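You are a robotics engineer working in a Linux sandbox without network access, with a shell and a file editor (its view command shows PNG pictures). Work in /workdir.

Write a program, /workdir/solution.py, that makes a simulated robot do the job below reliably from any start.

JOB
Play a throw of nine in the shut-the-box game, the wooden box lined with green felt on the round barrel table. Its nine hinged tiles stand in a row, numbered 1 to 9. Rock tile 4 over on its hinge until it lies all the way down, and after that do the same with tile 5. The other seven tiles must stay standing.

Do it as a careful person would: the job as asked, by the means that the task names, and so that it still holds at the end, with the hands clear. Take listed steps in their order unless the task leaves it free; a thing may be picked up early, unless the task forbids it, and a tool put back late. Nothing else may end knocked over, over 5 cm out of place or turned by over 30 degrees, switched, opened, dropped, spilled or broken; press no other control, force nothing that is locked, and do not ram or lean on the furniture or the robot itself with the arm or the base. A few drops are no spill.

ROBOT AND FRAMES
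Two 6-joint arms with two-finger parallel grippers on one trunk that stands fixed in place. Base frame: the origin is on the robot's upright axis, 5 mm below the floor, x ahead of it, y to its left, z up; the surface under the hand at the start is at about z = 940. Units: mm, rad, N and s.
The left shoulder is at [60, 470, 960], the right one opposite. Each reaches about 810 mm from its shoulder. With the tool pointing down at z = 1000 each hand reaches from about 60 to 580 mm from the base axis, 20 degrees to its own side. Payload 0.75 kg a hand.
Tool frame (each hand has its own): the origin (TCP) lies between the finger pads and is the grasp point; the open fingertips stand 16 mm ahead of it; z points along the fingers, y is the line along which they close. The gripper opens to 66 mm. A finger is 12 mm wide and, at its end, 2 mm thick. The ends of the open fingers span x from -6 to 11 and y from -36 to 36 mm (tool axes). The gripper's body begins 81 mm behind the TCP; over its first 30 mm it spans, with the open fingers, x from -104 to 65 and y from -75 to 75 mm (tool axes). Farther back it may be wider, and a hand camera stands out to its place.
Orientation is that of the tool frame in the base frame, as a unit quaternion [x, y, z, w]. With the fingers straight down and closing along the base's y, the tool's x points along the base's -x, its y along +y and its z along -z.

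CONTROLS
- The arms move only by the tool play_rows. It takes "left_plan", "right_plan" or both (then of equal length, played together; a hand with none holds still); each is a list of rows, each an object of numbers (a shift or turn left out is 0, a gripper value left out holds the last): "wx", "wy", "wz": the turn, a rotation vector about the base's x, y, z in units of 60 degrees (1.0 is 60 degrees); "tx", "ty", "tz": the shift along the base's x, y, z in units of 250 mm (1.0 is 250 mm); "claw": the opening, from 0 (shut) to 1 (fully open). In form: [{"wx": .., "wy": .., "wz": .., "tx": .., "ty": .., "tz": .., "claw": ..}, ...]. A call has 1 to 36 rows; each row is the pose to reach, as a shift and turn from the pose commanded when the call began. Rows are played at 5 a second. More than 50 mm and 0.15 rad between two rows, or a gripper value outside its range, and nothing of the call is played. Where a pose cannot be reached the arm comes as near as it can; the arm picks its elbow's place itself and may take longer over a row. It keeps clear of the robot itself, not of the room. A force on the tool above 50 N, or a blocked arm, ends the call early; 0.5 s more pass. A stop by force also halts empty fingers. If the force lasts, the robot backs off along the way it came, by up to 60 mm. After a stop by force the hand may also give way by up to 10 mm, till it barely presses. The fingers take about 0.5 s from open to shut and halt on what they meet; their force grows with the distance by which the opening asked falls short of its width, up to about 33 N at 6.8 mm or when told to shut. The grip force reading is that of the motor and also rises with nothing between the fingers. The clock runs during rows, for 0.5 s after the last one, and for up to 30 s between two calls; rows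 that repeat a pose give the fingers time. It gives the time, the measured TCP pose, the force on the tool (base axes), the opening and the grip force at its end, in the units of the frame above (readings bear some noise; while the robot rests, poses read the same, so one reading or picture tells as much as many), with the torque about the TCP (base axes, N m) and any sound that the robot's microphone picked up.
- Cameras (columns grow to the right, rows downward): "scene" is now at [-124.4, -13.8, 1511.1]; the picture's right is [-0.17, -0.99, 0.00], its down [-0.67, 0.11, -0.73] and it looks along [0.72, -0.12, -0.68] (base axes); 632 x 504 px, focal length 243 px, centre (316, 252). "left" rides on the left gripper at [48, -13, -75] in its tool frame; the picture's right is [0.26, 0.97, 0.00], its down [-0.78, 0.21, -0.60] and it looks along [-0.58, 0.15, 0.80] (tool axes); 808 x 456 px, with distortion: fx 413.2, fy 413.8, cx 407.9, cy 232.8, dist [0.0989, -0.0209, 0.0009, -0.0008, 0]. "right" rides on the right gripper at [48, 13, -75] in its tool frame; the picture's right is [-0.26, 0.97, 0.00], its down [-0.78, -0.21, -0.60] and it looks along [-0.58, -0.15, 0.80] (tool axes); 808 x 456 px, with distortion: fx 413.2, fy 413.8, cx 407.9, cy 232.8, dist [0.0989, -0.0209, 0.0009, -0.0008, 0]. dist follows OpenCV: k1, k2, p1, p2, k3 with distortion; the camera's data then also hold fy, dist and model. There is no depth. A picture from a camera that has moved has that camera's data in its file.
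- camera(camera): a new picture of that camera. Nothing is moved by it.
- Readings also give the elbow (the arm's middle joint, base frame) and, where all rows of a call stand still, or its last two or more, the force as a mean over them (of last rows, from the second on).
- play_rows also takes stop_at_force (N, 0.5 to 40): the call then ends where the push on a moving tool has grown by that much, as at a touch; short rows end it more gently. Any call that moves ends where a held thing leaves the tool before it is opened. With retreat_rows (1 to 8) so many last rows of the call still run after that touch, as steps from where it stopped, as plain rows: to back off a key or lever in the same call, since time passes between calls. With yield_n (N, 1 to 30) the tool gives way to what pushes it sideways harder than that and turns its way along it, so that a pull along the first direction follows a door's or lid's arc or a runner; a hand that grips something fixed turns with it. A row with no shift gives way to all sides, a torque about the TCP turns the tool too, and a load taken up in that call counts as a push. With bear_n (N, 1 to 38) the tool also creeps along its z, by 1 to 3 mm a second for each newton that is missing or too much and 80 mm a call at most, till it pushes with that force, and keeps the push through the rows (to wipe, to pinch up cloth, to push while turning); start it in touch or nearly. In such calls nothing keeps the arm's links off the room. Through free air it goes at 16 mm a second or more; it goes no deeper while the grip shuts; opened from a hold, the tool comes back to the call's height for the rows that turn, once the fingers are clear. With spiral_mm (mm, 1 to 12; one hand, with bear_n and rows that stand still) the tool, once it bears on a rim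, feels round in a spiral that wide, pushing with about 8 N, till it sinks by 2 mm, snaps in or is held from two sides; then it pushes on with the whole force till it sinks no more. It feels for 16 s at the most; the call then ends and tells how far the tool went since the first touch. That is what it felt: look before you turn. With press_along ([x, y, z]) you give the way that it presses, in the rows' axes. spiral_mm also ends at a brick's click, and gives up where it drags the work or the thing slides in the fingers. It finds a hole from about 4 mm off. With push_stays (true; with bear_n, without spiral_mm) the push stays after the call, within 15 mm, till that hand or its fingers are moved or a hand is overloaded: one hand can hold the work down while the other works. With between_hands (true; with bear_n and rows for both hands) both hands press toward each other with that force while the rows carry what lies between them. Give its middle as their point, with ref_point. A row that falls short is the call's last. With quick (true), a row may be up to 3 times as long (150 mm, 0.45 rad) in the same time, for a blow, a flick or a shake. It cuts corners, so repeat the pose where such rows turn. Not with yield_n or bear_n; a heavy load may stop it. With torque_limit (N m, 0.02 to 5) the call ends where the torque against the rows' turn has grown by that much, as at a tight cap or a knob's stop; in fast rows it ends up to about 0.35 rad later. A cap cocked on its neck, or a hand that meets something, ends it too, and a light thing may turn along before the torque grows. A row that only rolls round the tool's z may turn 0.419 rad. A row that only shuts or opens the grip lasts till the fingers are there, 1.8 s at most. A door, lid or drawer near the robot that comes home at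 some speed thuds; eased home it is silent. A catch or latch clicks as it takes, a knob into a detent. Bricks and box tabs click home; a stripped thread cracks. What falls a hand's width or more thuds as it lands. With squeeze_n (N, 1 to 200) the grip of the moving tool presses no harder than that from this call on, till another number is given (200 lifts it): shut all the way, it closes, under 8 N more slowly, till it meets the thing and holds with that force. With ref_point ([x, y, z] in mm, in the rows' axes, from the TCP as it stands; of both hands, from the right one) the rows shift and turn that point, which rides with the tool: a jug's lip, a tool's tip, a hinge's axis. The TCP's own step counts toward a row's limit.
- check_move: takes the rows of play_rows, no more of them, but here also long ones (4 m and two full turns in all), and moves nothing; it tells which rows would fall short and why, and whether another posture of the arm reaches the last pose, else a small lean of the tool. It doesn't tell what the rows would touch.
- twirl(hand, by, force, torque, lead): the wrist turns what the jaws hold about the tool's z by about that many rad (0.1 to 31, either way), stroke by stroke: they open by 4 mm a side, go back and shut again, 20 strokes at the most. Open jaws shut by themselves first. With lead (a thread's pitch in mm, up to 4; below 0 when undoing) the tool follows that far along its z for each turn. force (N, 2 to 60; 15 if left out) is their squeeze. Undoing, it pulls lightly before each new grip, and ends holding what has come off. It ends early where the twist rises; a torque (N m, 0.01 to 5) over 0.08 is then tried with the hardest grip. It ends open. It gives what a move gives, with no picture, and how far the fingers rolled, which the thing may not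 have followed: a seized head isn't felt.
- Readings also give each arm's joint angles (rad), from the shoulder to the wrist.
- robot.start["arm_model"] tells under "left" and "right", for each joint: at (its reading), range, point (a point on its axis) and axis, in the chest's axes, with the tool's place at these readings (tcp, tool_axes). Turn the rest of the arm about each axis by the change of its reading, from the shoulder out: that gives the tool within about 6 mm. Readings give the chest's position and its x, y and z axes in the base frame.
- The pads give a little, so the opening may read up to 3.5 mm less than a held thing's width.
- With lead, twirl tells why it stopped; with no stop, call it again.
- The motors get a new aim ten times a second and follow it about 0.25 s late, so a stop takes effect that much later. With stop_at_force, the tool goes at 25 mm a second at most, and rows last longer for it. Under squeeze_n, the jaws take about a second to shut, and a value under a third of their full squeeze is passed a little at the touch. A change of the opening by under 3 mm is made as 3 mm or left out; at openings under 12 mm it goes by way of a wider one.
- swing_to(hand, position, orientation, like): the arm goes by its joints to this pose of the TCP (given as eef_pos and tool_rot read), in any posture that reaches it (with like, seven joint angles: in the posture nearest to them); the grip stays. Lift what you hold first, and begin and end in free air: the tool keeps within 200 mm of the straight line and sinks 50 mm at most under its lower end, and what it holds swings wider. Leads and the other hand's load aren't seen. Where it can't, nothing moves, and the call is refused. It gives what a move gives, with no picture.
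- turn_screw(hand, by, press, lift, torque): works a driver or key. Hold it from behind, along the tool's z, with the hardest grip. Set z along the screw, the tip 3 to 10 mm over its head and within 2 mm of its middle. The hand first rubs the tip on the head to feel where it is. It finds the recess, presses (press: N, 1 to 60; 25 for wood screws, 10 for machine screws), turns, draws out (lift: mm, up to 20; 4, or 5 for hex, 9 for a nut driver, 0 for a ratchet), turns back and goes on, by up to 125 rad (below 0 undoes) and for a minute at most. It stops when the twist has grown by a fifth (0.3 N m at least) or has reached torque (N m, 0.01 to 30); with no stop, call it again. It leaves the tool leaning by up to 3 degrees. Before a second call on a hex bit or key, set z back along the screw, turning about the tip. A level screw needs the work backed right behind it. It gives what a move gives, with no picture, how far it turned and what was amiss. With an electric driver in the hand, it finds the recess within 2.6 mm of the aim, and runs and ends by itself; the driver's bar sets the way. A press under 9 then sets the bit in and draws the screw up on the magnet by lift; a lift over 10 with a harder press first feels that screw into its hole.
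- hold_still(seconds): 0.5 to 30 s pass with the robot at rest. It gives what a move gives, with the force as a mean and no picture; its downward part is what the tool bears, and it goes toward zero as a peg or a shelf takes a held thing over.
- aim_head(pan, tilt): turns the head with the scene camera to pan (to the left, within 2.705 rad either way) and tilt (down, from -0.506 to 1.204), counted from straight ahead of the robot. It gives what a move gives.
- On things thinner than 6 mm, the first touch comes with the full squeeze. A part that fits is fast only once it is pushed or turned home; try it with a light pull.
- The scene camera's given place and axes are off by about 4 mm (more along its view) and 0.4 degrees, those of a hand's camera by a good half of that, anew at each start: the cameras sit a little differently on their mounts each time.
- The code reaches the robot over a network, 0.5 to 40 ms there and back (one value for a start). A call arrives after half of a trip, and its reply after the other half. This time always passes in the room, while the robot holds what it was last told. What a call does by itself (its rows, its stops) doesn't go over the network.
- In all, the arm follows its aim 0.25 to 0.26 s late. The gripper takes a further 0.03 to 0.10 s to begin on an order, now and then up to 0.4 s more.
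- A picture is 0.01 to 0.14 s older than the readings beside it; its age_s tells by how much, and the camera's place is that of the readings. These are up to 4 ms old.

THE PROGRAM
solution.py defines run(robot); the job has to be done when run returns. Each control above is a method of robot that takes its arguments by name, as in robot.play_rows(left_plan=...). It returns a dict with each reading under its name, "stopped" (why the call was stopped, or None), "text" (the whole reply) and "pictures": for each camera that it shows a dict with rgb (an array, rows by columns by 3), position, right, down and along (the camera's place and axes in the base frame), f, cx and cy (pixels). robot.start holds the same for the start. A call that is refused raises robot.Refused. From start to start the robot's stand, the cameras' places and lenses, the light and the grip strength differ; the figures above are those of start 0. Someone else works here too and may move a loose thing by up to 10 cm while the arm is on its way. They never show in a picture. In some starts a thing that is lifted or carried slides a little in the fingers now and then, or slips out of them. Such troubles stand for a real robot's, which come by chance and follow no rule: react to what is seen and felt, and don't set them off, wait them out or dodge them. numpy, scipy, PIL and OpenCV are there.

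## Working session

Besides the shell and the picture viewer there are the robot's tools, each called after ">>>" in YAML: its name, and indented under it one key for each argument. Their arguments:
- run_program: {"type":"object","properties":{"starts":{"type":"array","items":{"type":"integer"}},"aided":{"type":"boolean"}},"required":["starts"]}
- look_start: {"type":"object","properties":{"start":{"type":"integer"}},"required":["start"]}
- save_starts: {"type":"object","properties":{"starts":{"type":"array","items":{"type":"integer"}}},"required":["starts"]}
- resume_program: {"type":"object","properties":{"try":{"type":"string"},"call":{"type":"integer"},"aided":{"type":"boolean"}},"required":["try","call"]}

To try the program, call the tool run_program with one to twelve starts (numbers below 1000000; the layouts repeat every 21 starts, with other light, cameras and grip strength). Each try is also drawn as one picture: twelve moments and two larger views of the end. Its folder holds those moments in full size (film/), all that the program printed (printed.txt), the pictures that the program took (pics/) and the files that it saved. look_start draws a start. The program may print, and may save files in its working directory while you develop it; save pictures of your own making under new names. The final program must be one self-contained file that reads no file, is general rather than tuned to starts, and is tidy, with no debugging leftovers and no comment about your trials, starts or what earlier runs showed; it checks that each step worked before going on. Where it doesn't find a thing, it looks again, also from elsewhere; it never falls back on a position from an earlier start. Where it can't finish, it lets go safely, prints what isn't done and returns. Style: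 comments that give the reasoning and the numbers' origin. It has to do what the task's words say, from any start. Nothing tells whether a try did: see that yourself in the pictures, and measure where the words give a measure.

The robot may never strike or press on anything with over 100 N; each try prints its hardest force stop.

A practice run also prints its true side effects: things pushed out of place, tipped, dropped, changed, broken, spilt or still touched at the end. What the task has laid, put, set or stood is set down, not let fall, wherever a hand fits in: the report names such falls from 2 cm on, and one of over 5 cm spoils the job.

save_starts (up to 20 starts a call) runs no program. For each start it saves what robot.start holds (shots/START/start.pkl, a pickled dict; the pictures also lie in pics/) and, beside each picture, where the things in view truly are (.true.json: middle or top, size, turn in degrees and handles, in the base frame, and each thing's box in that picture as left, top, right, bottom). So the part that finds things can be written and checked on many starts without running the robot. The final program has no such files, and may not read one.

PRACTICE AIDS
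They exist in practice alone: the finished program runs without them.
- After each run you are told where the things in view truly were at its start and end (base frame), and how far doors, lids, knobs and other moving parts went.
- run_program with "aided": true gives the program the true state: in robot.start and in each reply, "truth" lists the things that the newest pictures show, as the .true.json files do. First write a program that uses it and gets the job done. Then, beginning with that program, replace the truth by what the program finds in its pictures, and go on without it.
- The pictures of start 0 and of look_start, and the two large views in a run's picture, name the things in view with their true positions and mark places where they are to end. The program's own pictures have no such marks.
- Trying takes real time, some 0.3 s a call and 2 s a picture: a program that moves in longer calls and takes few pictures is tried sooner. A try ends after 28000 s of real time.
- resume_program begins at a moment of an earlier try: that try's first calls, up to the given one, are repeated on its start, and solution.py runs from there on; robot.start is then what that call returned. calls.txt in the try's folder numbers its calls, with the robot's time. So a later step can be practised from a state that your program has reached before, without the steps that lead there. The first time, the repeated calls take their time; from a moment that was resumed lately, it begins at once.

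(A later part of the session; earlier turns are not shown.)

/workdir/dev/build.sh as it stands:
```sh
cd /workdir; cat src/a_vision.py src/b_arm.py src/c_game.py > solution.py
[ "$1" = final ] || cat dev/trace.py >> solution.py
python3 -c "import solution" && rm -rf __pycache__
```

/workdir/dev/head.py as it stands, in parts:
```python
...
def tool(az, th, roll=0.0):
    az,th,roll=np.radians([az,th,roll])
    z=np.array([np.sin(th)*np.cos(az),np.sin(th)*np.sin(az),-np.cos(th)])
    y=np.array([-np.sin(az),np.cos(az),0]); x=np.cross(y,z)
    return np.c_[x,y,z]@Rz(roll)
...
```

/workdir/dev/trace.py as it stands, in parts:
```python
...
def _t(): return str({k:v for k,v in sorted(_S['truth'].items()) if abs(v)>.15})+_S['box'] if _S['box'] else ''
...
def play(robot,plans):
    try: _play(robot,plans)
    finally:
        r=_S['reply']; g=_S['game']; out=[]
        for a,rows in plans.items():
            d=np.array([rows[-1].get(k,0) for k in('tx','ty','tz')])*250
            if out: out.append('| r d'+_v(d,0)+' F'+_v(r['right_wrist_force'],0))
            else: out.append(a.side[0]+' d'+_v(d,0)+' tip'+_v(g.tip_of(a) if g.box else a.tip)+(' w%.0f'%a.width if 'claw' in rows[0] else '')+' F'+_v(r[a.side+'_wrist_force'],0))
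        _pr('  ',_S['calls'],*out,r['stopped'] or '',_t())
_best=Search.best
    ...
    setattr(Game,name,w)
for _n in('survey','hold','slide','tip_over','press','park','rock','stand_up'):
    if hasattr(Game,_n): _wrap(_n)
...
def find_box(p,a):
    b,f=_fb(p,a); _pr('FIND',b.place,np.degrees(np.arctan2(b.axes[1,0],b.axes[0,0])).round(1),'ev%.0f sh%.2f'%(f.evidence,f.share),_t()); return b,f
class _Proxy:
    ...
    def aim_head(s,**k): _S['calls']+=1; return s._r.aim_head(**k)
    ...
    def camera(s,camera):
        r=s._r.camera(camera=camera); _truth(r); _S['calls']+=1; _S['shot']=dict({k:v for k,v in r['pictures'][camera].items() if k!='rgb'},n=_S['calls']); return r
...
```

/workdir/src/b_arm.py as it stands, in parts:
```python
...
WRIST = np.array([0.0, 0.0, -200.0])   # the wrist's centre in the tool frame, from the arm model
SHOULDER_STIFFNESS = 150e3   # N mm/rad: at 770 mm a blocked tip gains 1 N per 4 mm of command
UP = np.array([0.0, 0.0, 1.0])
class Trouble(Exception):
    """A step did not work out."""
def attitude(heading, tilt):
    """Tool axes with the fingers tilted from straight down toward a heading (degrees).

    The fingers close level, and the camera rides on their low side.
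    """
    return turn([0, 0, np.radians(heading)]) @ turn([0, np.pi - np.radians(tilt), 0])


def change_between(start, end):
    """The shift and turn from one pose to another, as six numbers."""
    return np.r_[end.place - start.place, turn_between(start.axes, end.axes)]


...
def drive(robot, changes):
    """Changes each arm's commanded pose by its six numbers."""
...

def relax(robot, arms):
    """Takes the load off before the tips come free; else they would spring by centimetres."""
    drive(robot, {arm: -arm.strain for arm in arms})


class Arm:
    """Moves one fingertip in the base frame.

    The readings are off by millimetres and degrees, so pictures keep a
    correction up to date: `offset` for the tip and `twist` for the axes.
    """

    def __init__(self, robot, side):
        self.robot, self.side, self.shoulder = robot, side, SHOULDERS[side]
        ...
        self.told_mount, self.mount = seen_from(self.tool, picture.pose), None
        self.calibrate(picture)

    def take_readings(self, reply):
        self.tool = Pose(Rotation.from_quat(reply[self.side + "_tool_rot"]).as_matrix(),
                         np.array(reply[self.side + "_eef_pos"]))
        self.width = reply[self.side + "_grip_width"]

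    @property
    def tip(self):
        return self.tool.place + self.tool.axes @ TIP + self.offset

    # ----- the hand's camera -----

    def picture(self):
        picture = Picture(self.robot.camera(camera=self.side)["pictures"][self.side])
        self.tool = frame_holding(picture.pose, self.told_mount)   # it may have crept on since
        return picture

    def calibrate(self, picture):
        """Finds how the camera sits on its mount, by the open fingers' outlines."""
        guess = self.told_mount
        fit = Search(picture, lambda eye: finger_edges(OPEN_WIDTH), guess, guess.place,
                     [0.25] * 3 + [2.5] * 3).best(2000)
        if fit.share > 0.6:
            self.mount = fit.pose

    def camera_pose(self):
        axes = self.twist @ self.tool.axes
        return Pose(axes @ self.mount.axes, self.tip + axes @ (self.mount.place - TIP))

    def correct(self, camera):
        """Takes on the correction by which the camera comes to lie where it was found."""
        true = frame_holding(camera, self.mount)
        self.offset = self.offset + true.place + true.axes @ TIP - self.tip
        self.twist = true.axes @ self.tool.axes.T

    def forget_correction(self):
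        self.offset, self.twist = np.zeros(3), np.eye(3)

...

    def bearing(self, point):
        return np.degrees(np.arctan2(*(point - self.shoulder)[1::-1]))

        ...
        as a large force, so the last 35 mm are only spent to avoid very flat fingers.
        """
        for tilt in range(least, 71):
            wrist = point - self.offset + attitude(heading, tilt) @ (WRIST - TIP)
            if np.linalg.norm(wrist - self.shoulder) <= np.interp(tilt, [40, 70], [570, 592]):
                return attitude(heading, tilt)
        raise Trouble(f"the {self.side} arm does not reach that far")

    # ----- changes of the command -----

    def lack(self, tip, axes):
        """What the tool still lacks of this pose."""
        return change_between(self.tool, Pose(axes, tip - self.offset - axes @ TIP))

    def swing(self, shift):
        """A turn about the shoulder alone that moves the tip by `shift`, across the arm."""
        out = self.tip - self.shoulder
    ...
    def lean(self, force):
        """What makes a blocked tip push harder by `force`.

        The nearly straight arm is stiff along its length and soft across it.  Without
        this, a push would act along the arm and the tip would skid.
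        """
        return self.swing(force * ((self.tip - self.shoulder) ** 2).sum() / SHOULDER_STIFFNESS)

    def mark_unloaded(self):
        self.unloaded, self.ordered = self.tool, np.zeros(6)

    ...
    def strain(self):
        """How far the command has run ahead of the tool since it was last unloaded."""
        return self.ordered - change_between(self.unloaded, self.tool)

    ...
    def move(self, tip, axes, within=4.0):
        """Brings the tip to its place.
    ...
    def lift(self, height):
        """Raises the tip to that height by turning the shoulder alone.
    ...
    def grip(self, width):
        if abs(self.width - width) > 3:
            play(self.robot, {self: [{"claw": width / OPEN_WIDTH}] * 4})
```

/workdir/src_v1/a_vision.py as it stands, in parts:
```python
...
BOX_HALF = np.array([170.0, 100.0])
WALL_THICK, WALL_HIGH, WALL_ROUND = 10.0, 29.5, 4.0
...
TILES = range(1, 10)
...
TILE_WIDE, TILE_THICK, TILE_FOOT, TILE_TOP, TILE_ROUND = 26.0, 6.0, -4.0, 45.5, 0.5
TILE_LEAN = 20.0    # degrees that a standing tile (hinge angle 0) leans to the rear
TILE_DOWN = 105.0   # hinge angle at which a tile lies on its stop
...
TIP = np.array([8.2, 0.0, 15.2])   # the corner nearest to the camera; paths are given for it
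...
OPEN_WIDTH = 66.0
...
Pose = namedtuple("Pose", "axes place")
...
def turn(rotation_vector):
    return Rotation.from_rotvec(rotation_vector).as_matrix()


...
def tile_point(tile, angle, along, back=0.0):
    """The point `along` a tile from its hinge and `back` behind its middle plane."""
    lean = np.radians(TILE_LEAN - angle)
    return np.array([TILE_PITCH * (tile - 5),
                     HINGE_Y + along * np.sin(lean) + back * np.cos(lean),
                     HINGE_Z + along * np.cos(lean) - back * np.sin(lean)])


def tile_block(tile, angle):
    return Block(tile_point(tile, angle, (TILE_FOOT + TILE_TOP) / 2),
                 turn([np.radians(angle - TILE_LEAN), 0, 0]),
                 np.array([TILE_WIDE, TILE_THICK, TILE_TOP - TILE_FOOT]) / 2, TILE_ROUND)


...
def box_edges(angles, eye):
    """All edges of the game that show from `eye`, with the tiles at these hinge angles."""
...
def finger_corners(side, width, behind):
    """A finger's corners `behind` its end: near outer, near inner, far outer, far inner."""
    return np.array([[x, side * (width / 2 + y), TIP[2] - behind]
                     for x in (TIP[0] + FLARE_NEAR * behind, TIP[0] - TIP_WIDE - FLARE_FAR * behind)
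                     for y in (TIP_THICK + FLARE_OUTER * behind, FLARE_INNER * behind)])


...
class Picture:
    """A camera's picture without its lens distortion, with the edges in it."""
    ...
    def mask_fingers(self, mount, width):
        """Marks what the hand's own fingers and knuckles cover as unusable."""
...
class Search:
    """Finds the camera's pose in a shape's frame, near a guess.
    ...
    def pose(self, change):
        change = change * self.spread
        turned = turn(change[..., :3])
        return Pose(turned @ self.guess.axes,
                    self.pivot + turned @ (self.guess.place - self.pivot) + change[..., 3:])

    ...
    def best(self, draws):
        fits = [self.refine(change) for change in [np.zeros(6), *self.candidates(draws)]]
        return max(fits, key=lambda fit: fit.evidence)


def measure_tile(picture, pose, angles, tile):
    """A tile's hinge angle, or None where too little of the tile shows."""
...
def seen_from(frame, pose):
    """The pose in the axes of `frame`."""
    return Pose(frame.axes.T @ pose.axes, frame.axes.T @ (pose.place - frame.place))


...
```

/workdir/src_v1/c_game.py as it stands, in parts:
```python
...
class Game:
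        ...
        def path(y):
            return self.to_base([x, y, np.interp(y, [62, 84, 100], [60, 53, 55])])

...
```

```bash
cd /workdir && cat runs/011_start16/printed.txt | head; wc -l runs/011_start16/trace.txt; sed -n 1,135p runs/011_start16/trace.txt | cut -c1-150
```

```text
359 runs/011_start16/trace.txt
CAL left sh0.94 [ 3.8 -0.3 -5.2]
CAL right sh0.93 [-1.7  2.4 -0.7]
== park
   1 l d[9 291 4] tip[273.6 400.4 1143.4] F[10 -5 9]  {}(619 -110 955 y-1)
   2 r d[-27 -221 4] tip[272.6 -399.0 1141.8] F[11 5 8]  {}(619 -110 955 y-1)
FIND [ 618.9 -109.2  939.3] -1.0 ev78 sh0.61 {}(619 -110 955 y-1)
== survey right range(1, 10)
   5 r d[192 277 -85] tip[-151.0 -20.5 111.6] F[-12 -13 -6]  {}(619 -110 955 y-1)
LOOK 0 r OK ev302 sh0.79 doff[2.6 -3.4 -3.1] tw[-0 1 0] tip[-148.3 -23.7 108.7] {} {}(619 -110 955 y-1)
== hold
   7 r d[106 -73 -24] tip[-40.9 -92.3 83.4] F[-19 -12 -8]  {}(619 -110 955 y-1)
LOOK 1 r OK ev94 sh0.83 doff[0.4 0.8 -0.4] tw[-0 1 -0] tip[-40.5 -91.6 82.8] {} {}(619 -110 955 y-1)
   9 r d[26 -4 -33] tip[-15.8 -96.3 49.3] F[-19 -12 -4]  {}(619 -110 955 y-1)
LOOK 2 r OK ev78 sh0.78 doff[0.0 0.1 -0.2] tw[-0 1 -0] tip[-15.6 -96.0 49.2] {} {}(619 -110 955 y-1)
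   11 r d[0 0 0] tip[-13.3 -95.2 50.2] w36 F[-20 -13 -8]  {}(619 -110 955 y-1)
   12 r d[13 -0 -34] tip[-0.5 -94.7 20.5] F[0 1 4]  {}(619 -110 955 y-1)
   13 r d[1 -0 -4] tip[0.1 -94.1 16.3] F[2 3 7]  {}(619 -110 955 y-1)
   14 r d[0 0 0] tip[0.4 -94.4 15.5] w10 F[4 4 8]  {}(619 -109 955 y-1)
== slide [580.9 -70.1 939.3]
   15 r d[-9 10 -3] tip[-1.4 -91.9 15.4] F[10 2 6]  {}(618 -107 955 y-2)
   16 r d[-17 17 -3] tip[-16.4 -77.1 15.1] F[12 3 10]  {}(603 -92 955 y-2)
   17 r d[-12 12 -3] tip[-27.1 -66.9 15.0] F[20 7 15]  {}(593 -82 955 y-2)
   18 r d[-11 11 -2] tip[-37.8 -54.8 14.7] F[18 7 14]  {}(582 -69 955 y-2)
   19 r d[-0 -1 1] tip[-38.5 -54.6 14.9] F[18 6 11]  {}(581 -69 955 y-2)
   20 r d[11 -8 10] tip[-38.6 -54.7 14.9] F[-1 0 5]  {}(581 -69 955 y-2)
FIND [581.2 -70.8 939.2] -1.9 ev66 sh0.54 {}(581 -69 955 y-2)
== survey left
   23 l d[168 -326 -97] tip[-140.7 146.2 99.8] F[-13 14 -5]  {}(581 -69 955 y-2)
LOOK 3 l OK ev267 sh0.70 doff[0.2 0.2 -0.4] tw[-2 1 -1] tip[-140.7 146.8 99.4] {} {}(581 -69 955 y-2)
== tip_over 4 52.0
   25 l d[63 13 -18] tip[-77.0 151.5 88.4] F[3 -2 7]  {}(581 -69 955 y-2)
LOOK 4 l OK ev234 sh0.68 doff[5.7 3.0 5.0] tw[-3 0 1] tip[-71.4 154.7 93.2] {} {}(581 -69 955 y-2)
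   27 l d[0 0 0] tip[-70.6 155.4 92.9] w0 F[-0 -1 4]  {}(581 -69 955 y-2)
   28 l d[24 -36 -32] tip[-47.5 123.6 54.8] F[-17 13 -2]  {}(581 -69 955 y-2)
   29 l d[1 -3 6] tip[-45.8 121.1 59.4] F[-15 13 -3]  {}(581 -69 955 y-2)
LOOK 5 l OK ev201 sh0.65 doff[0.1 0.9 -0.3] tw[-2 0 1] tip[-45.5 122.0 59.0] {} {}(581 -69 955 y-2)
   31 l d[14 -24 -9] tip[-30.0 99.7 52.0] F[-19 15 -4]  {}(581 -69 955 y-2)
LOOK 6 l OK ev204 sh0.66 doff[-0.3 0.3 -0.5] tw[-3 0 0] tip[-30.2 100.1 51.5] {} {}(581 -69 955 y-2)
== rock left 4
   33 l d[-0 -5 0] tip[-30.2 94.8 51.4] F[-20 17 -5] | r d[0 0 0] F[-2 -1 4]  {}(581 -69 955 y-2)
   34 l d[-0 -5 -0] tip[-30.1 89.4 51.2] F[-20 16 -5] | r d[0 0 0] F[-8 -5 1]  {}(581 -69 955 y-2)
LOOK 7 l OK ev224 sh0.68 doff[-0.1 -0.3 0.0] tw[-2 0 0] tip[-30.3 89.3 51.3] {} {}(581 -69 955 y-2)
   36 l d[-0 -5 -0] tip[-29.9 84.1 51.0] F[-20 15 -5] | r d[0 0 0] F[-6 -6 1]  {}(581 -69 955 y-2)
   37 l d[-0 -4 2] tip[-27.2 83.5 50.0] F[-22 18 -6] | r d[0 0 0] F[-8 -6 2]  {}(581 -69 955 y-2)
LOOK 8 l OK ev237 sh0.70 doff[-0.4 0.2 0.1] tw[-2 0 0] tip[-27.4 83.8 49.9] {} {}(581 -69 955 y-2)
   39 l d[-5 -5 3] tip[-28.0 83.2 50.5] F[-6 10 -0] | r d[-2 3 0] F[-1 -5 1]  {}(581 -70 955 y-1)
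   40 l d[-4 -5 3] tip[-28.0 82.4 52.1] F[-7 12 -1] | r d[-2 4 0] F[-1 -6 5]  {}(582 -71 955 y-1)
LOOK 9 l OK ev242 sh0.70 doff[2.1 0.3 -0.1] tw[-2 0 -0] tip[-26.9 84.3 51.7] {} {}(582 -71 955 y-1)
   42 l d[-5 -5 2] tip[-27.1 83.8 51.7] F[-4 14 -2] | r d[-3 5 0] F[-3 -11 3]  {}(581 -72 955 y-1)
   43 l d[-5 -5 2] tip[-28.6 83.9 50.5] F[-16 25 -8] | r d[-3 6 0] F[8 -3 10]  {4: 0.2}(581 -72 955 y-1)
LOOK 10 l OK ev241 sh0.70 doff[0.3 -0.1 -0.5] tw[-2 0 -0] tip[-28.5 83.6 50.1] {} {4: 0.2}(581 -72 955 y-1)
   45 l d[-4 -5 3] tip[-28.6 83.6 50.0] F[-14 27 -7] | r d[-3 6 0] F[-7 -17 2]  {4: 0.3}(581 -72 955 y-1)
   46 l d[-4 -5 3] tip[-31.9 78.1 51.5] F[-3 18 -3] | r d[-3 5 0] F[2 -14 5]  {4: 7.9}(581 -72 955 y-1)
LOOK 11 l OK ev207 sh0.62 doff[0.3 0.4 0.3] tw[-2 1 -1] tip[-31.5 78.7 51.8] {4: 7.5} {4: 7.9}(581 -72 955 y-1)
   48 l d[-1 -6 -2] tip[-35.0 66.8 64.6] F[-11 24 -1] | r d[-1 3 0] F[0 -16 4]  {4: 20.0}(581 -71 955 y-1)
   49 l d[3 -7 -19] tip[-33.5 55.2 66.9] F[-16 26 4] | r d[-1 2 0] F[14 -5 12]  {4: 32.8}(581 -71 955 y-1)
LOOK 12 l OK ev169 sh0.53 doff[-1.2 0.4 -0.2] tw[-2 1 -1] tip[-35.0 55.1 66.8] {4: 33.5} {4: 32.8}(581 -71 955 y-1)
   51 l d[5 -3 -19] tip[-32.4 50.4 50.6] F[-18 26 5] | r d[-1 0 0] F[-1 -19 2]  {4: 51.2}(581 -70 955 y-1)
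   52 l d[15 12 22] tip[-31.9 49.2 50.6] F[-13 15 -0] | r d[21 -34 -2] F[4 3 8]  {4: 51.5}(581 -70 955 y-1)
== park
   53 l d[-2 2 49] tip[-31.5 46.8 67.2] F[-0 0 -9]  {4: 51.5}(581 -70 955 y-1)
   54 l d[-2 2 32] tip[-31.3 45.7 101.1] F[-2 1 -9]  {4: 51.5}(581 -70 955 y-1)
   55 l d[-270 418 100] tip[-326.3 461.7 238.4] F[8 -5 4]  {4: 51.5}(581 -70 955 y-1)
   56 r d[0 0 0] tip[0.7 -92.9 15.0] w36 F[-5 -4 -2]  {4: 51.5}(581 -70 955 y-1)
   57 r d[-2 -1 85] tip[4.2 -92.0 71.1] F[0 -1 -9]  {4: 51.5}(581 -70 955 y-1)
   58 r d[-3 -2 29] tip[2.5 -92.9 99.2] F[3 0 -8]  {4: 51.5}(581 -70 955 y-1)
   59 r d[-300 -235 100] tip[-297.9 -338.2 230.8] F[11 5 9]  {4: 51.5}(581 -70 955 y-1)
FIND [581.2 -70.3 938.7] -0.9 ev74 sh0.58 {4: 51.5}(581 -70 955 y-1)
== survey right range(1, 10)
   62 r d[158 314 -118] tip[-152.5 -19.8 110.4] F[-12 -13 -6]  {4: 51.5}(581 -70 955 y-1)
   63 r d[0 0 0] tip[-152.1 -20.4 110.5] w66 F[-2 -3 -2]  {4: 51.5}(581 -70 955 y-1)
LOOK 13 r OK ev238 sh0.69 doff[3.1 -4.3 -3.4] tw[-0 1 -0] tip[-148.6 -24.7 107.3] {4: 51.0} {4: 51.5}(581 -70 955 y-1)
== press 4
   65 r d[86 44 -13] tip[-62.0 24.7 92.3] F[-16 -14 -4]  {4: 51.5}(581 -70 955 y-1)
LOOK 14 r OK ev187 sh0.67 doff[-0.2 0.2 -0.4] tw[-0 1 0] tip[-61.9 24.8 92.3] {4: 52.5} {4: 51.5}(581 -70 955 y-1)
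   67 r d[0 0 0] tip[-62.1 25.1 92.2] w0 F[-13 -12 -5]  {4: 51.5}(581 -70 955 y-1)
   68 r d[30 22 -17] tip[-31.6 47.8 75.4] F[-22 -19 -8]  {4: 51.5}(581 -70 955 y-1)
LOOK 15 r OK ev143 sh0.68 doff[-0.1 0.6 0.3] tw[-0 1 0] tip[-31.7 48.3 75.9] {4: 53.0} {4: 51.5}(581 -70 955 y-1)
   70 r d[-1 -1 -13] tip[-31.4 48.1 60.6] F[7 8 7]  {4: 51.5}(581 -70 955 y-1)
== rock right 4
   71 r d[-0 -4 -3] tip[-31.5 47.4 57.1] F[19 20 11]  {4: 51.5}(581 -70 955 y-1)
   72 r d[-0 -4 -2] tip[-32.7 45.3 57.5] F[19 20 12]  {4: 51.5}(580 -72 955 y-1)
LOOK 16 r OK ev106 sh0.63 doff[1.4 1.8 -0.4] tw[0 1 0] tip[-31.3 47.1 57.4] {4: 52.0} {4: 51.5}(580 -72 955 y-1)
   74 r d[2 -2 -11] tip[-31.9 45.4 56.7] F[-2 2 4]  {4: 51.6}(579 -73 955 y0)
   75 r d[2 -2 -11] tip[-31.5 45.4 56.5] F[11 16 19]  {4: 51.7}(579 -73 955 y0)
LOOK 17 r OK ev116 sh0.67 doff[0.0 1.7 0.4] tw[0 1 -0] tip[-31.2 47.0 57.3] {4: 52.0} {4: 51.7}(579 -73 955 y0)
   77 r d[2 -2 -11] tip[-31.6 46.9 56.8] F[-14 -9 8]  {4: 51.7}(579 -73 955 y0)
   78 r d[2 -2 -11] tip[-31.4 46.8 56.7] F[-14 -7 13]  {4: 51.8}(579 -73 955 y0)
LOOK 18 r OK ev119 sh0.68 doff[-0.0 0.2 0.2] tw[-0 1 -0] tip[-31.2 47.0 57.1] {4: 52.0} {4: 51.8}(579 -73 955 y0)
   80 r d[2 -2 -11] tip[-31.1 46.5 56.7] F[-23 -13 15]  {4: 52.0}(579 -73 955 y0)
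   81 r d[2 -2 -11] tip[-30.9 46.4 56.5] F[-10 -2 27]  {4: 52.2}(579 -73 955 y0)
LOOK 19 r OK ev119 sh0.69 doff[-0.3 0.3 0.1] tw[-0 1 -0] tip[-31.1 46.9 56.9] {4: 52.0} {4: 52.2}(579 -73 955 y0)
   83 r d[1 -2 -11] tip[-22.8 38.0 27.9] F[-2 4 15]  {4: 70.1}(589 -96 955 y1)
   84 r d[-9 -13 -2] tip[-26.7 25.7 23.3] F[19 20 27]  {4: 71.6}(585 -113 955 y1)
LOOK 20 r FAIL ev14 sh0.33 doff[0.0 0.0 0.0] tw[-0 1 -0] tip[-26.3 25.6 23.4] {4: 52.0} {4: 71.6}(585 -113 955 y1)
   86 r d[-4 -2 -5] tip[-28.6 23.2 23.1] F[20 20 29]  {4: 72.7}(583 -116 955 y1)
   87 r d[-1 -1 -12] tip[-28.6 23.1 22.9] F[1 2 24]  {4: 72.7}(583 -116 955 y1)
   88 r d[4 10 63] tip[-29.0 23.5 23.4] F[3 4 4]  {4: 72.8}(583 -116 955 y1)
== park
   89 r d[-2 -2 76] tip[-26.8 22.6 73.1] F[2 -0 -8]  {4: 72.8}(583 -116 955 y1)
   90 r d[-2 -2 26] tip[-27.1 22.4 99.8] F[1 0 -8]  {4: 72.8}(583 -116 955 y1)
   91 r d[-272 -349 100] tip[-303.3 -334.0 233.6] F[7 4 3]  {4: 72.8}(583 -116 955 y1)
FIND [ 584.2 -116.8  938.4] 1.4 ev78 sh0.60 {4: 72.8}(583 -116 955 y1)
== survey right range(1, 10)
   94 r d[163 265 -120] tip[-151.5 -21.9 112.8] F[-11 -11 -5]  {4: 72.8}(583 -116 955 y1)
   95 r d[0 0 0] tip[-151.1 -21.8 112.8] w66 F[3 2 3]  {4: 72.8}(583 -116 955 y1)
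LOOK 21 r OK ev257 sh0.73 doff[2.9 -4.9 -4.2] tw[-0 1 -0] tip[-148.2 -26.4 109.0] {4: 74.0} {4: 72.8}(583 -116 955 y1)
== press 4
   97 r d[84 36 -26] tip[-64.1 11.8 81.3] F[-14 -10 -3]  {4: 72.8}(583 -116 955 y1)
LOOK 22 r OK ev220 sh0.70 doff[-0.2 0.7 0.0] tw[-0 1 0] tip[-64.0 12.4 81.5] {4: 73.5} {4: 72.8}(583 -116 955 y1)
   99 r d[0 0 0] tip[-62.4 13.0 82.6] w0 F[-3 -2 3]  {4: 72.8}(583 -116 955 y1)
   100 r d[29 22 -18] tip[-31.7 33.3 62.9] F[-16 -14 -7]  {4: 72.8}(583 -116 955 y1)
LOOK 23 r OK ev128 sh0.69 doff[0.3 0.3 0.2] tw[-1 1 -0] tip[-31.3 33.4 63.6] {4: 73.5} {4: 72.8}(583 -116 955 y1)
   102 r d[-1 1 -11] tip[-31.4 34.6 57.3] F[3 2 7]  {4: 72.8}(583 -116 955 y1)
   103 r d[-1 -0 -5] tip[-32.4 34.1 50.6] F[3 2 6]  {4: 72.8}(583 -116 955 y1)
== rock right 4
   104 r d[0 -3 -4] tip[-33.9 36.8 46.0] F[12 12 9]  {4: 72.8}(583 -116 955 y1)
   105 r d[1 -4 -3] tip[-34.9 34.5 41.1] F[7 9 3]  {4: 72.8}(584 -124 955 y3)
LOOK 24 r OK ev103 sh0.61 doff[0.5 9.2 -0.3] tw[-1 2 -1] tip[-34.3 43.7 41.2] {4: 73.5} {4: 72.8}(584 -124 955 y3)
   107 r d[2 -11 2] tip[-32.6 32.3 31.9] F[16 15 3]  {4: 72.9}(586 -145 955 y5)
   108 r d[-0 -6 -3] tip[-34.1 28.7 34.1] F[14 17 6]  {4: 72.9}(586 -146 955 y5)
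LOOK 25 r FAIL ev20 sh0.33 doff[0.0 0.0 0.0] tw[-1 2 -1] tip[-33.9 28.8 34.4] {4: 73.5} {4: 72.9}(586 -146 955 y5)
   110 r d[2 -2 -10] tip[-33.3 28.0 34.0] F[4 8 6]  {4: 72.9}(586 -147 955 y5)
   111 r d[1 -1 -11] tip[-32.7 27.1 33.4] F[7 10 13]  {4: 72.9}(587 -148 955 y6)
   112 r d[-6 12 12] tip[-33.0 28.5 32.8] F[3 3 5]  {4: 72.9}(587 -148 955 y6)
== park
   113 r d[-3 -2 66] tip[-34.3 28.6 71.0] F[2 3 -7]  {4: 72.9}(587 -148 955 y6)
   114 r d[-3 -2 28] tip[-35.6 28.2 100.0] F[0 1 -10]  {4: 72.9}(587 -148 955 y6)
   115 r d[-266 -307 100] tip[-317.9 -276.4 228.3] F[2 2 -9]  {4: 72.9}(587 -148 955 y6)
FIND [ 588.  -150.2  937.9] 5.6 ev82 sh0.62 {4: 72.9}(587 -148 955 y6)
== survey right range(1, 10)
   118 r d[168 226 -116] tip[-152.3 -18.9 114.5] F[-11 -8 -3]  {4: 72.9}(587 -148 955 y6)
   119 r d[0 0 0] tip[-152.4 -18.5 114.6] w66 F[3 1 1]  {4: 72.9}(587 -148 955 y6)
LOOK 26 r OK ev287 sh0.76 doff[2.4 -5.1 -5.2] tw[-0 1 0] tip[-149.9 -23.6 109.7] {4: 73.5} {4: 72.9}(587 -148 955 y6)
== press 4
```

View /workdir/runs/011_start16/film.png

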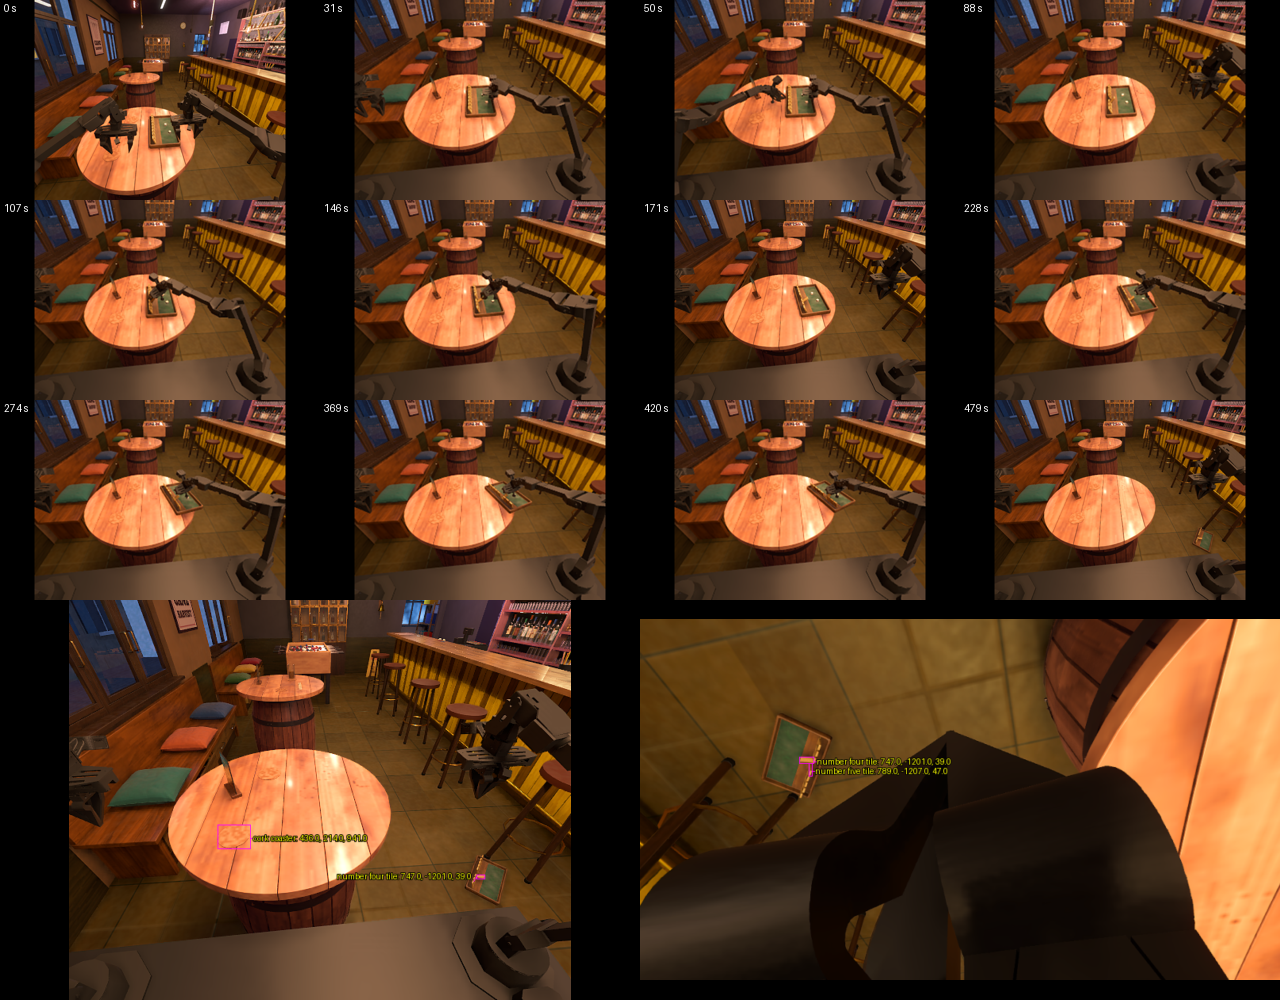

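```bash
cd /workdir && cat > dev/clear4.py <<'E'
import sys; sys.path.insert(0,'/workdir')
import numpy as np
exec(open('/workdir/src/a_vision.py').read()); exec(open('/workdir/src/b_arm.py').read())
def finger():
    P=[]
    for s in np.arange(0,62,1.0):
        xl=0.2*s; xu=-9.7-0.36*s; y=2.6+.44*s
        for a in np.linspace(0,1,13):
            P+=[(xl,-y+2*y*a,-s),(xu,-y+2*y*a,-s),(xu+(xl-xu)*a,y,-s),(xu+(xl-xu)*a,-y,-s)]
    for a in np.linspace(0,1,6):
        for y in(-2.6,0,2.6): P.append((-9.7*a,y,0))
    return np.array(P)
F=finger()
K=np.array([(x,y,z) for x,z in((14,-59),(19,-62),(23,-67),(23,-75),(20,-83)) for y in np.linspace(-26,26,27)])
C=np.array([(40+dx,y,-90+dz) for dx,dz in((-10,8),(0,4),(17,-6),(17,-30)) for y in np.linspace(-35,10,16)]+[(x,y,-96) for x in(-20,15) for y in np.linspace(-75,75,30)])
def sd(P,n,ang):
    b=tile_block(n,ang); q=np.abs((P-b.centre)@b.axes)-b.half
    return (np.linalg.norm(np.maximum(q,0),axis=1)+np.minimum(q.max(1),0)).min()
def place(R,n,ang,along,x):
    """lowest/foremost corner at `along` on the face, backed off until free"""
    b=tile_block(n,ang); u=b.axes[:,2]; v=b.axes[:,1]
    end=np.array([(0,0,0),(-9.7,0,0)])@R.T
    c=end[np.argmin(end@v)]
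    p=tile_point(n,ang,along,3)+[x,0,0]-c*[0,1,1]-end.mean(0)*[1,0,0]
    Q=F@R.T
    while sd(Q+p,n,ang)<-0.05: p=p+0.25*v
    return p
if __name__=='__main__':
  for n,x in((4,3),(5,0)):
    others=[k for k in range(1,10) if k!=n and not(n==5 and k==4)]
    for h in(-30,-45,-60,-75):
        for t in(30,35,40,45):
            R=attitude(h,t); Q=np.vstack([F,K,C])@R.T; out=[]
            for ang,al in((0,38),(20,40),(40,40),(60,40),(75,32),(90,32),(105,32),(75,41),(90,41),(105,41)):
                p=place(R,n,ang,al,x); out.append(round(min(sd(Q+p,k,0) for k in others)))
            # reach: horizontal distance of tip allowed for a 578 wrist, bearing -47
            w=R@(WRIST-TIP); b=np.array([np.cos(np.radians(-47)),np.sin(np.radians(-47)),0])
            d=max(d for d in range(500,800) if np.linalg.norm(b*d+w+[0,0,10])<=578)
            print(n,h,t,out[:4],out[4:7],out[7:],'reach',d)
E
python3 dev/clear4.py
```

```text
4 -30 30 [6, 8, 14, 15] [13, 10, 5] [20, 17, 10] reach 637
4 -30 35 [6, 6, 11, 17] [9, 6, 1] [17, 14, 5] reach 656
4 -30 40 [5, 4, 9, 14] [6, 2, -2] [14, 9, 0] reach 674
4 -30 45 [4, 2, 6, 11] [2, -1, -3] [10, 1, -3] reach 691
4 -45 30 [11, 7, 13, 17] [16, 14, 6] [23, 18, 9] reach 642
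4 -45 35 [10, 5, 11, 13] [12, 10, 2] [20, 14, 3] reach 662
4 -45 40 [9, 4, 8, 10] [8, 5, -2] [16, 9, -1] reach 681
4 -45 45 [8, 2, 6, 14] [5, 1, -3] [12, 2, -3] reach 699
4 -60 30 [13, 9, 12, 16] [9, 15, 7] [18, 19, 10] reach 639
4 -60 35 [13, 8, 9, 13] [13, 10, 2] [22, 14, 5] reach 658
4 -60 40 [13, 6, 7, 10] [9, 6, -2] [17, 9, 0] reach 677
4 -60 45 [12, 5, 5, 6] [5, 1, -3] [13, 4, -3] reach 694
4 -75 30 [12, 12, 11, 12] [7, 9, 5] [12, 17, 10] reach 628
4 -75 35 [12, 11, 9, 11] [10, 7, 2] [17, 13, 5] reach 645
4 -75 40 [12, 10, 7, 8] [8, 6, -2] [13, 9, 0] reach 662
4 -75 45 [13, 10, 5, 4] [5, 1, -3] [11, 4, -3] reach 678
5 -30 30 [19, 16, 22, 29] [26, 21, 16] [32, 26, 18] reach 637
5 -30 35 [19, 16, 22, 32] [21, 15, 8] [27, 20, 9] reach 656
5 -30 40 [17, 17, 23, 26] [15, 8, 0] [20, 11, 0] reach 674
5 -30 45 [14, 17, 17, 18] [6, -1, -2] [11, 1, -2] reach 691
5 -45 30 [17, 15, 21, 26] [26, 21, 17] [33, 28, 18] reach 642
5 -45 35 [18, 16, 21, 25] [21, 15, 9] [27, 20, 9] reach 662
5 -45 40 [18, 17, 22, 19] [15, 9, 1] [21, 11, 0] reach 681
5 -45 45 [18, 17, 18, 21] [9, 3, -1] [13, 2, -3] reach 699
5 -60 30 [15, 15, 19, 21] [17, 19, 14] [21, 24, 18] reach 639
5 -60 35 [16, 16, 19, 21] [19, 13, 9] [25, 20, 11] reach 658
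5 -60 40 [16, 16, 19, 19] [14, 7, 4] [20, 14, 4] reach 677
5 -60 45 [17, 16, 19, 15] [8, 2, 0] [14, 8, 0] reach 694
5 -75 30 [14, 15, 16, 15] [10, 11, 7] [14, 18, 12] reach 628
5 -75 35 [15, 15, 15, 14] [12, 9, 7] [18, 14, 8] reach 645
5 -75 40 [15, 15, 15, 13] [11, 9, 6] [15, 11, 6] reach 662
5 -75 45 [15, 15, 15, 12] [11, 9, 6] [13, 9, 6] reach 678
```

```bash
cd /workdir && python3 - <<'E'
import re
s=open('src/b_arm.py').read()
old=s[s.index("    def bearing(self, point):"):s.index("    # ----- changes of the command")]
new='''    def overreach(self, tip, axes):
        """By how much the wrist would lie beyond its easy reach in that pose."""
        wrist = tip - self.offset + self.twist.T @ axes @ (WRIST - TIP)
        return np.linalg.norm(wrist - self.shoulder) - EASY_REACH

    def reaching(self, tip, heading, tilts):
        """The first of these tilts' attitudes with which the tip gets there."""
        for tilt in tilts:
            if self.overreach(tip, attitude(heading, tilt)) <= 0:
                return attitude(heading, tilt)
        raise Trouble(f"the {self.side} arm does not reach that far")

'''
s=s.replace(old,new)
s=s.replace('''        return change_between(self.tool, Pose(axes, tip - self.offset - axes @ TIP))
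''','''        axes = self.twist.T @ axes
        return change_between(self.tool, Pose(axes, tip - self.offset - axes @ TIP))
''')
s=s.replace('''    # ----- the hand's camera -----
''','''    @property
    def axes(self):
        return self.twist @ self.tool.axes

    # ----- the hand's camera -----
''')
s=s.replace('''        axes = self.twist @ self.tool.axes
        return Pose(axes @ self.mount.axes, self.tip + axes @ (self.mount.place - TIP))
''','''        return Pose(self.axes @ self.mount.axes, self.tip + self.axes @ (self.mount.place - TIP))
''')
s=s.replace('''SHOULDER_STIFFNESS =''','''# The wrist gets 605 mm from the shoulder, but near that, joint friction reads as a large force.
EASY_REACH = 578.0
SHOULDER_STIFFNESS =''')
open('src/b_arm.py','w').write(s)
E
cat > src/c_game.py <<'E'


# ---------------------------------------------------------------------------
# The job
# ---------------------------------------------------------------------------
THROW = (4, 5)
PARKED = {"left": np.array([270.0, 400.0, 1140.0]), "right": np.array([270.0, -400.0, 1140.0])}
HEAD_VIEWS = [(-0.1, 0.68), (0.3, 0.8), (-0.5, 0.8)]
# Tip (box frame), heading and tilt from which a hand's camera sees the whole row.
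VIEWS = {"right": [([-145, -15, 115], 36, 30), ([-120, -55, 135], 45, 32)],
         "left": [([-115, 115, 115], -45, 24), ([-135, 140, 105], -42, 33)]}
WIDE, NARROW = [3] * 3 + [12] * 3, [1.2] * 3 + [4] * 3
CLEAR_HEIGHT = 90.0
PINCH_OPENING = 36.0
STROKE_HEADING = -55.0
STROKE_TILT = {4: 30.0, 5: 35.0}
STROKE_ASIDE = {4: 3.0, 5: 0.0}

Stroke = namedtuple("Stroke", "angles tips")


def push_direction(angle):
    return turn([np.radians(max(angle - TILE_LEAN, 0)), 0, 0]) @ [0, -1, 0]


def plan_stroke(tile):
    end = np.vstack([finger_corners(side, 0, 0) - TIP for side in (-1, 1)])
    end = end @ attitude(STROKE_HEADING, STROKE_TILT[tile]).T
    angles, tips = [], []
    for angle in np.arange(0, TILE_DOWN + 10, 2):
        inward = -tile_block(tile, angle).axes[:, 1]
        proud = ((end - end.mean(0)) @ inward).max()
        angles.append(angle)
        tips.append(tile_point(tile, angle, 38, TILE_THICK / 2 + proud) - end.mean(0)
                    + [STROKE_ASIDE[tile], 0, 0])
    lead_in = [tips[0] + [0, gap, 0] for gap in range(18, 0, -2)]
    return Stroke(np.array([0] * len(lead_in) + angles), np.array(lead_in + tips))


class Game:
    def __init__(self, robot):
        self.robot = robot
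        self.left, self.right = Arm(robot, "left"), Arm(robot, "right")
        self.angles = dict.fromkeys(TILES, 0.0)
        self.box = self.home = None
        self.holding = False

    def to_base(self, point):
        return self.box.place + self.box.axes @ np.asarray(point, float)

    def tip_of(self, arm):
        return self.box.axes.T @ (arm.tip - self.box.place)

    @property
    def yaw(self):
        return np.degrees(np.arctan2(self.box.axes[1, 0], self.box.axes[0, 0]))

    # ----- seeing -----

    def locate(self):
        for pan, tilt in HEAD_VIEWS:
            self.robot.aim_head(pan=pan, tilt=tilt)
            picture = Picture(self.robot.camera(camera="scene")["pictures"]["scene"])
            box, fit = find_box(picture, self.angles)
            if fit.share > 0.35:
                break
        else:
            raise Trouble("the game is not in view")
        if self.box is None:
            self.home = box.place
        elif np.linalg.norm(box.place - self.box.place) > 25:
            self.home = self.home + box.place - self.box.place
        self.box = box

    def look(self, arm, spread, measure=()):
        picture = arm.picture()
        picture.mask_fingers(arm.mount, arm.width)
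        search = Search(picture, lambda eye: box_edges(self.angles, eye),
                        seen_from(self.box, arm.camera_pose()), self.tip_of(arm), spread)
        fit = search.best(20000 if spread is WIDE else 4000)
        if fit.share < 0.45 or fit.evidence < 30:
            return False
        arm.correct(Pose(self.box.axes @ fit.pose.axes, self.to_base(fit.pose.place)))
        found = {tile: measure_tile(picture, fit.pose, self.angles, tile) for tile in measure}
        self.angles.update({tile: angle for tile, angle in found.items() if angle is not None})
        return None not in found.values()

    def survey(self, arm, measure=()):
        for tip, heading, tilt in VIEWS[arm.side]:
            tip = self.to_base(tip)
            arm.move(tip, arm.reaching(tip, self.yaw + heading, range(tilt, 65)), within=12)
            arm.grip(OPEN_WIDTH)
            if arm.mount is None:
                arm.calibrate(arm.picture())
            if arm.mount is not None and self.look(arm, WIDE, measure):
                return
        raise Trouble(f"the {arm.side} hand's camera does not make out the game")

    def approach(self, arm, point, axes, within):
        arm.move(self.to_base(point), axes, within)
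        if not (self.look(arm, NARROW) or self.look(arm, WIDE)):
            raise Trouble(f"the {arm.side} hand has lost sight of the game")

    # ----- the box -----

    def hold(self):
        arm, x, y = self.right, 0.0, WALL_THICK / 2 - BOX_HALF[1]
        axes = arm.reaching(self.to_base([x, y, 40]), self.yaw, range(25, 51))
        self.approach(arm, [x - 40, y, 85], axes, 8)
        self.approach(arm, [x - 15, y, 50], axes, 4)
        arm.grip(PINCH_OPENING)
        arm.move(self.to_base([x, y, 16]), axes, within=2.5)
        self.holding = True
        arm.grip(0)
        if abs(arm.width - WALL_THICK) > 4:
            raise Trouble("the fingers missed the front wall")

    def drive_holding(self, changes):
        place = self.box.place - self.right.tip
        try:
            drive(self.robot, changes)
        finally:
            self.box = Pose(self.box.axes, np.r_[(place + self.right.tip)[:2], self.box.place[2]])

    def slide(self, shift):
        arm, start, axes = self.right, self.right.tip, self.right.axes
        shift = shift * [1, 1, 0]
        if np.linalg.norm(shift) < 6:
            return
        arm.mark_unloaded()
        for share in [*np.linspace(0, 1, 2 + int(np.linalg.norm(shift) / 20))[1:], 1, 1]:
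            bearing_down = arm.lean(-UP * (arm.strain[2] > -20))
            self.drive_holding({arm: arm.lack(start + share * shift, axes) + bearing_down})
        self.drive_holding({arm: -arm.strain})
        if np.linalg.norm(arm.tip - start - shift) > 10 or abs(arm.width - WALL_THICK) > 4:
            raise Trouble("the game did not slide along")

    def bring_within_reach(self, tile):
        arm, axes = self.left, attitude(self.yaw + STROKE_HEADING, STROKE_TILT[tile])
        tips = [self.to_base(tip) for tip in plan_stroke(tile).tips]
        toward = (arm.shoulder - tips[-1]) * [1, 1, 0]
        shift = np.zeros(3)
        while max(arm.overreach(tip + shift, axes) for tip in tips) > 0:
            shift += 2 * toward / np.linalg.norm(toward)
        self.slide(shift)

    # ----- the tiles -----

    def lay_down(self, tile):
        arm, holder, stroke = self.left, self.right, plan_stroke(tile)
        axes = attitude(self.yaw + STROKE_HEADING, STROKE_TILT[tile])
        self.approach(arm, stroke.tips[0] + [-40, 55, 40], axes, 10)
        arm.grip(0)
        self.approach(arm, stroke.tips[0] + [-14, 22, 10], axes, 5)
        self.approach(arm, stroke.tips[0], axes, 3)
        arm.mark_unloaded()
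        holder.mark_unloaded()
        held = holder.tip, holder.axes
        force, push, stalls = 0.0, np.zeros(3), 0
        for count in range(60):
            tip = self.tip_of(arm)
            index = np.linalg.norm(stroke.tips - tip, axis=1)[:-1].argmin()
            angle = stroke.angles[index]
            if force >= 28 or angle > TILE_DOWN - 8 and stalls > 2:
                break
            ahead = stroke.tips[index + 1] - stroke.tips[index]
            ahead /= np.linalg.norm(ahead)
            aside = stroke.tips[index] - tip
            aside -= ahead * (aside @ ahead)
            aside *= 1 - 2 / max(np.linalg.norm(aside), 2)
            force += 2 if stalls else 0
            more = self.box.axes @ push_direction(angle) * force - push
            push += more
            goal = self.to_base(tip + aside + ahead * (2 if stalls else 4))
            self.drive_holding({arm: arm.lack(goal, axes) + arm.lean(more),
                                holder: holder.lack(*held) - holder.lean(more * [1, 1, 0])})
            stalls = 0 if (self.tip_of(arm) - tip) @ ahead > 1.2 else stalls + 1
            if count % 3 == 2:
                self.look(arm, NARROW, [tile])
        self.drive_holding({each: -each.strain for each in (arm, holder)})
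        arm.lift(self.box.place[2] + CLEAR_HEIGHT)

    # ----- the whole -----

    def park(self, arm):
        if arm is self.right and self.holding:
            arm.grip(PINCH_OPENING)
            self.holding = False
        if self.box is not None:
            arm.lift(self.box.place[2] + CLEAR_HEIGHT)
        if np.linalg.norm(arm.tip - PARKED[arm.side]) > 50:
            arm.move(PARKED[arm.side], attitude(0, 0), within=40)
        arm.forget_correction()

    def undone(self):
        return [tile for tile in THROW if self.angles[tile] < TILE_DOWN - 4]

    def advance(self):
        self.park(self.left)
        self.park(self.right)
        self.locate()
        self.survey(self.right, TILES)
        if not self.undone() and np.linalg.norm(self.box.place - self.home) < 20:
            return True
        self.hold()
        if self.undone():
            self.bring_within_reach(self.undone()[0])
            self.survey(self.left)
        for tile in self.undone():
            self.bring_within_reach(tile)
            self.lay_down(tile)
            self.survey(self.left, THROW)
            if tile in self.undone():
                raise Trouble(f"tile {tile} stopped at {self.angles[tile]:.0f} degrees")
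        self.park(self.left)
        self.slide(self.home - self.box.place)
        return False


def run(robot):
    game = Game(robot)
    for _ in range(4):
        try:
            if game.advance():
                break
        except (Trouble, robot.Refused) as trouble:
            print(f"Trying again: {trouble}")
    game.park(game.left)
    game.park(game.right)
E
python3 - <<'E'
s=open('/workdir/src/b_arm.py').read()
a=s.index("def relax("); b=s.index("class Arm:")
open('/workdir/src/b_arm.py','w').write(s[:a]+s[b:])
s=open('/workdir/dev/trace.py').read()
s=s.replace("'tip_over','press','park','rock'","'lay_down','park'").replace("r['stopped'] or '',_t())","r['stopped'] or '',_t(),*([r['text']] if any(w in r['text'] for w in('clear','short','reach')) else []))")
open('/workdir/dev/trace.py','w').write(s)
E
sh dev/build.sh; rm -f trace.txt
```

```text
(no output)
```

>>> run_program:
  starts: [16]
  aided: true

```text
start 16: the program ran to its end; ended at 299 s after 228 calls; force stops 1, the hardest at 50 N; side effects: none; picture: runs/012_start16/film.png
truly, at the start (base frame, mm): number four tile middle [586.0, -42.0, 982.0], turned to -0.0 degrees (shut 0.0, open 105.0); number five tile middle [620.0, -43.0, 982.0], turned to -0.0 degrees (shut 0.0, open 105.0); number one tile middle [484.0, -40.0, 982.0], turned to -0.0 degrees (shut 0.0, open 105.0); cork coaster middle [436.0, 214.0, 941.0], turned 179.0 degrees; number two tile middle [518.0, -41.0, 982.0], turned to -0.0 degrees (shut 0.0, open 105.0); number three tile middle [552.0, -42.0, 982.0], turned to -0.0 degrees (shut 0.0, open 105.0); die middle [577.0, -159.0, 956.0], turned -156.0 degrees; dice game middle [619.0, -110.0, 955.0], turned -1.0 degrees;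 number six tile middle [654.0, -44.0, 982.0], turned to -0.0 degrees (shut 0.0, open 105.0); die middle [668.0, -142.0, 956.0], turned -116.0 degrees; number seven tile middle [688.0, -45.0, 982.0], turned to -0.0 degrees (shut 0.0, open 105.0)
truly, at the end (base frame, mm): number four tile middle [577.0, -74.0, 964.0], turned to 105.0 degrees (shut 0.0, open 105.0); number five tile middle [611.0, -67.0, 964.0], turned to 105.0 degrees (shut 0.0, open 105.0); cork coaster middle [436.0, 214.0, 941.0], turned 179.0 degrees; number one tile middle [472.0, -66.0, 982.0], turned to 0.0 degrees (shut 0.0, open 105.0); die middle [590.0, -164.0, 956.0], turned -144.0 degrees; number two tile middle [505.0, -59.0, 982.0], turned to 0.0 degrees (shut 0.0, open 105.0)
truly, parts that move: number four tile turns from 0 (shut) to 105 (open) degrees: -0 at the start, -0 to 105 on the way, 105 at the end; number five tile turns from 0 (shut) to 105 (open) degrees: -0 at the start, -0 to 105 on the way, 105 at the end; number one tile turns from 0 (shut) to 105 (open) degrees: -0 at the start, -0 to -0 on the way, 0 at the end; number two tile turns from 0 (shut) to 105 (open) degrees: -0 at the start, -0 to -0 on the way, 0 at the end; number three tile turns from 0 (shut) to 105 (open) degrees: -0 at the start, -0 to -0 on the way, 0 at the end; number six tile turns from 0 (shut) to 105 (open) degrees: -0 at the start, -0 to -0 on the way, 0 at the end; number seven tile turns from 0 (shut) to 105 (open) degrees: -0 at the start, -0 to -0 on the way, 0 at the end; number eight tile turns from 0 (shut) to 105 (open) degrees: -0 at the start, -0 to -0 on the way, 0 at the end
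Trying again: stopped in row 3 (left hand): the force on the tool passed its limit at 50 N (the readings are from after the stop); the commanded pose is now the measured one
```

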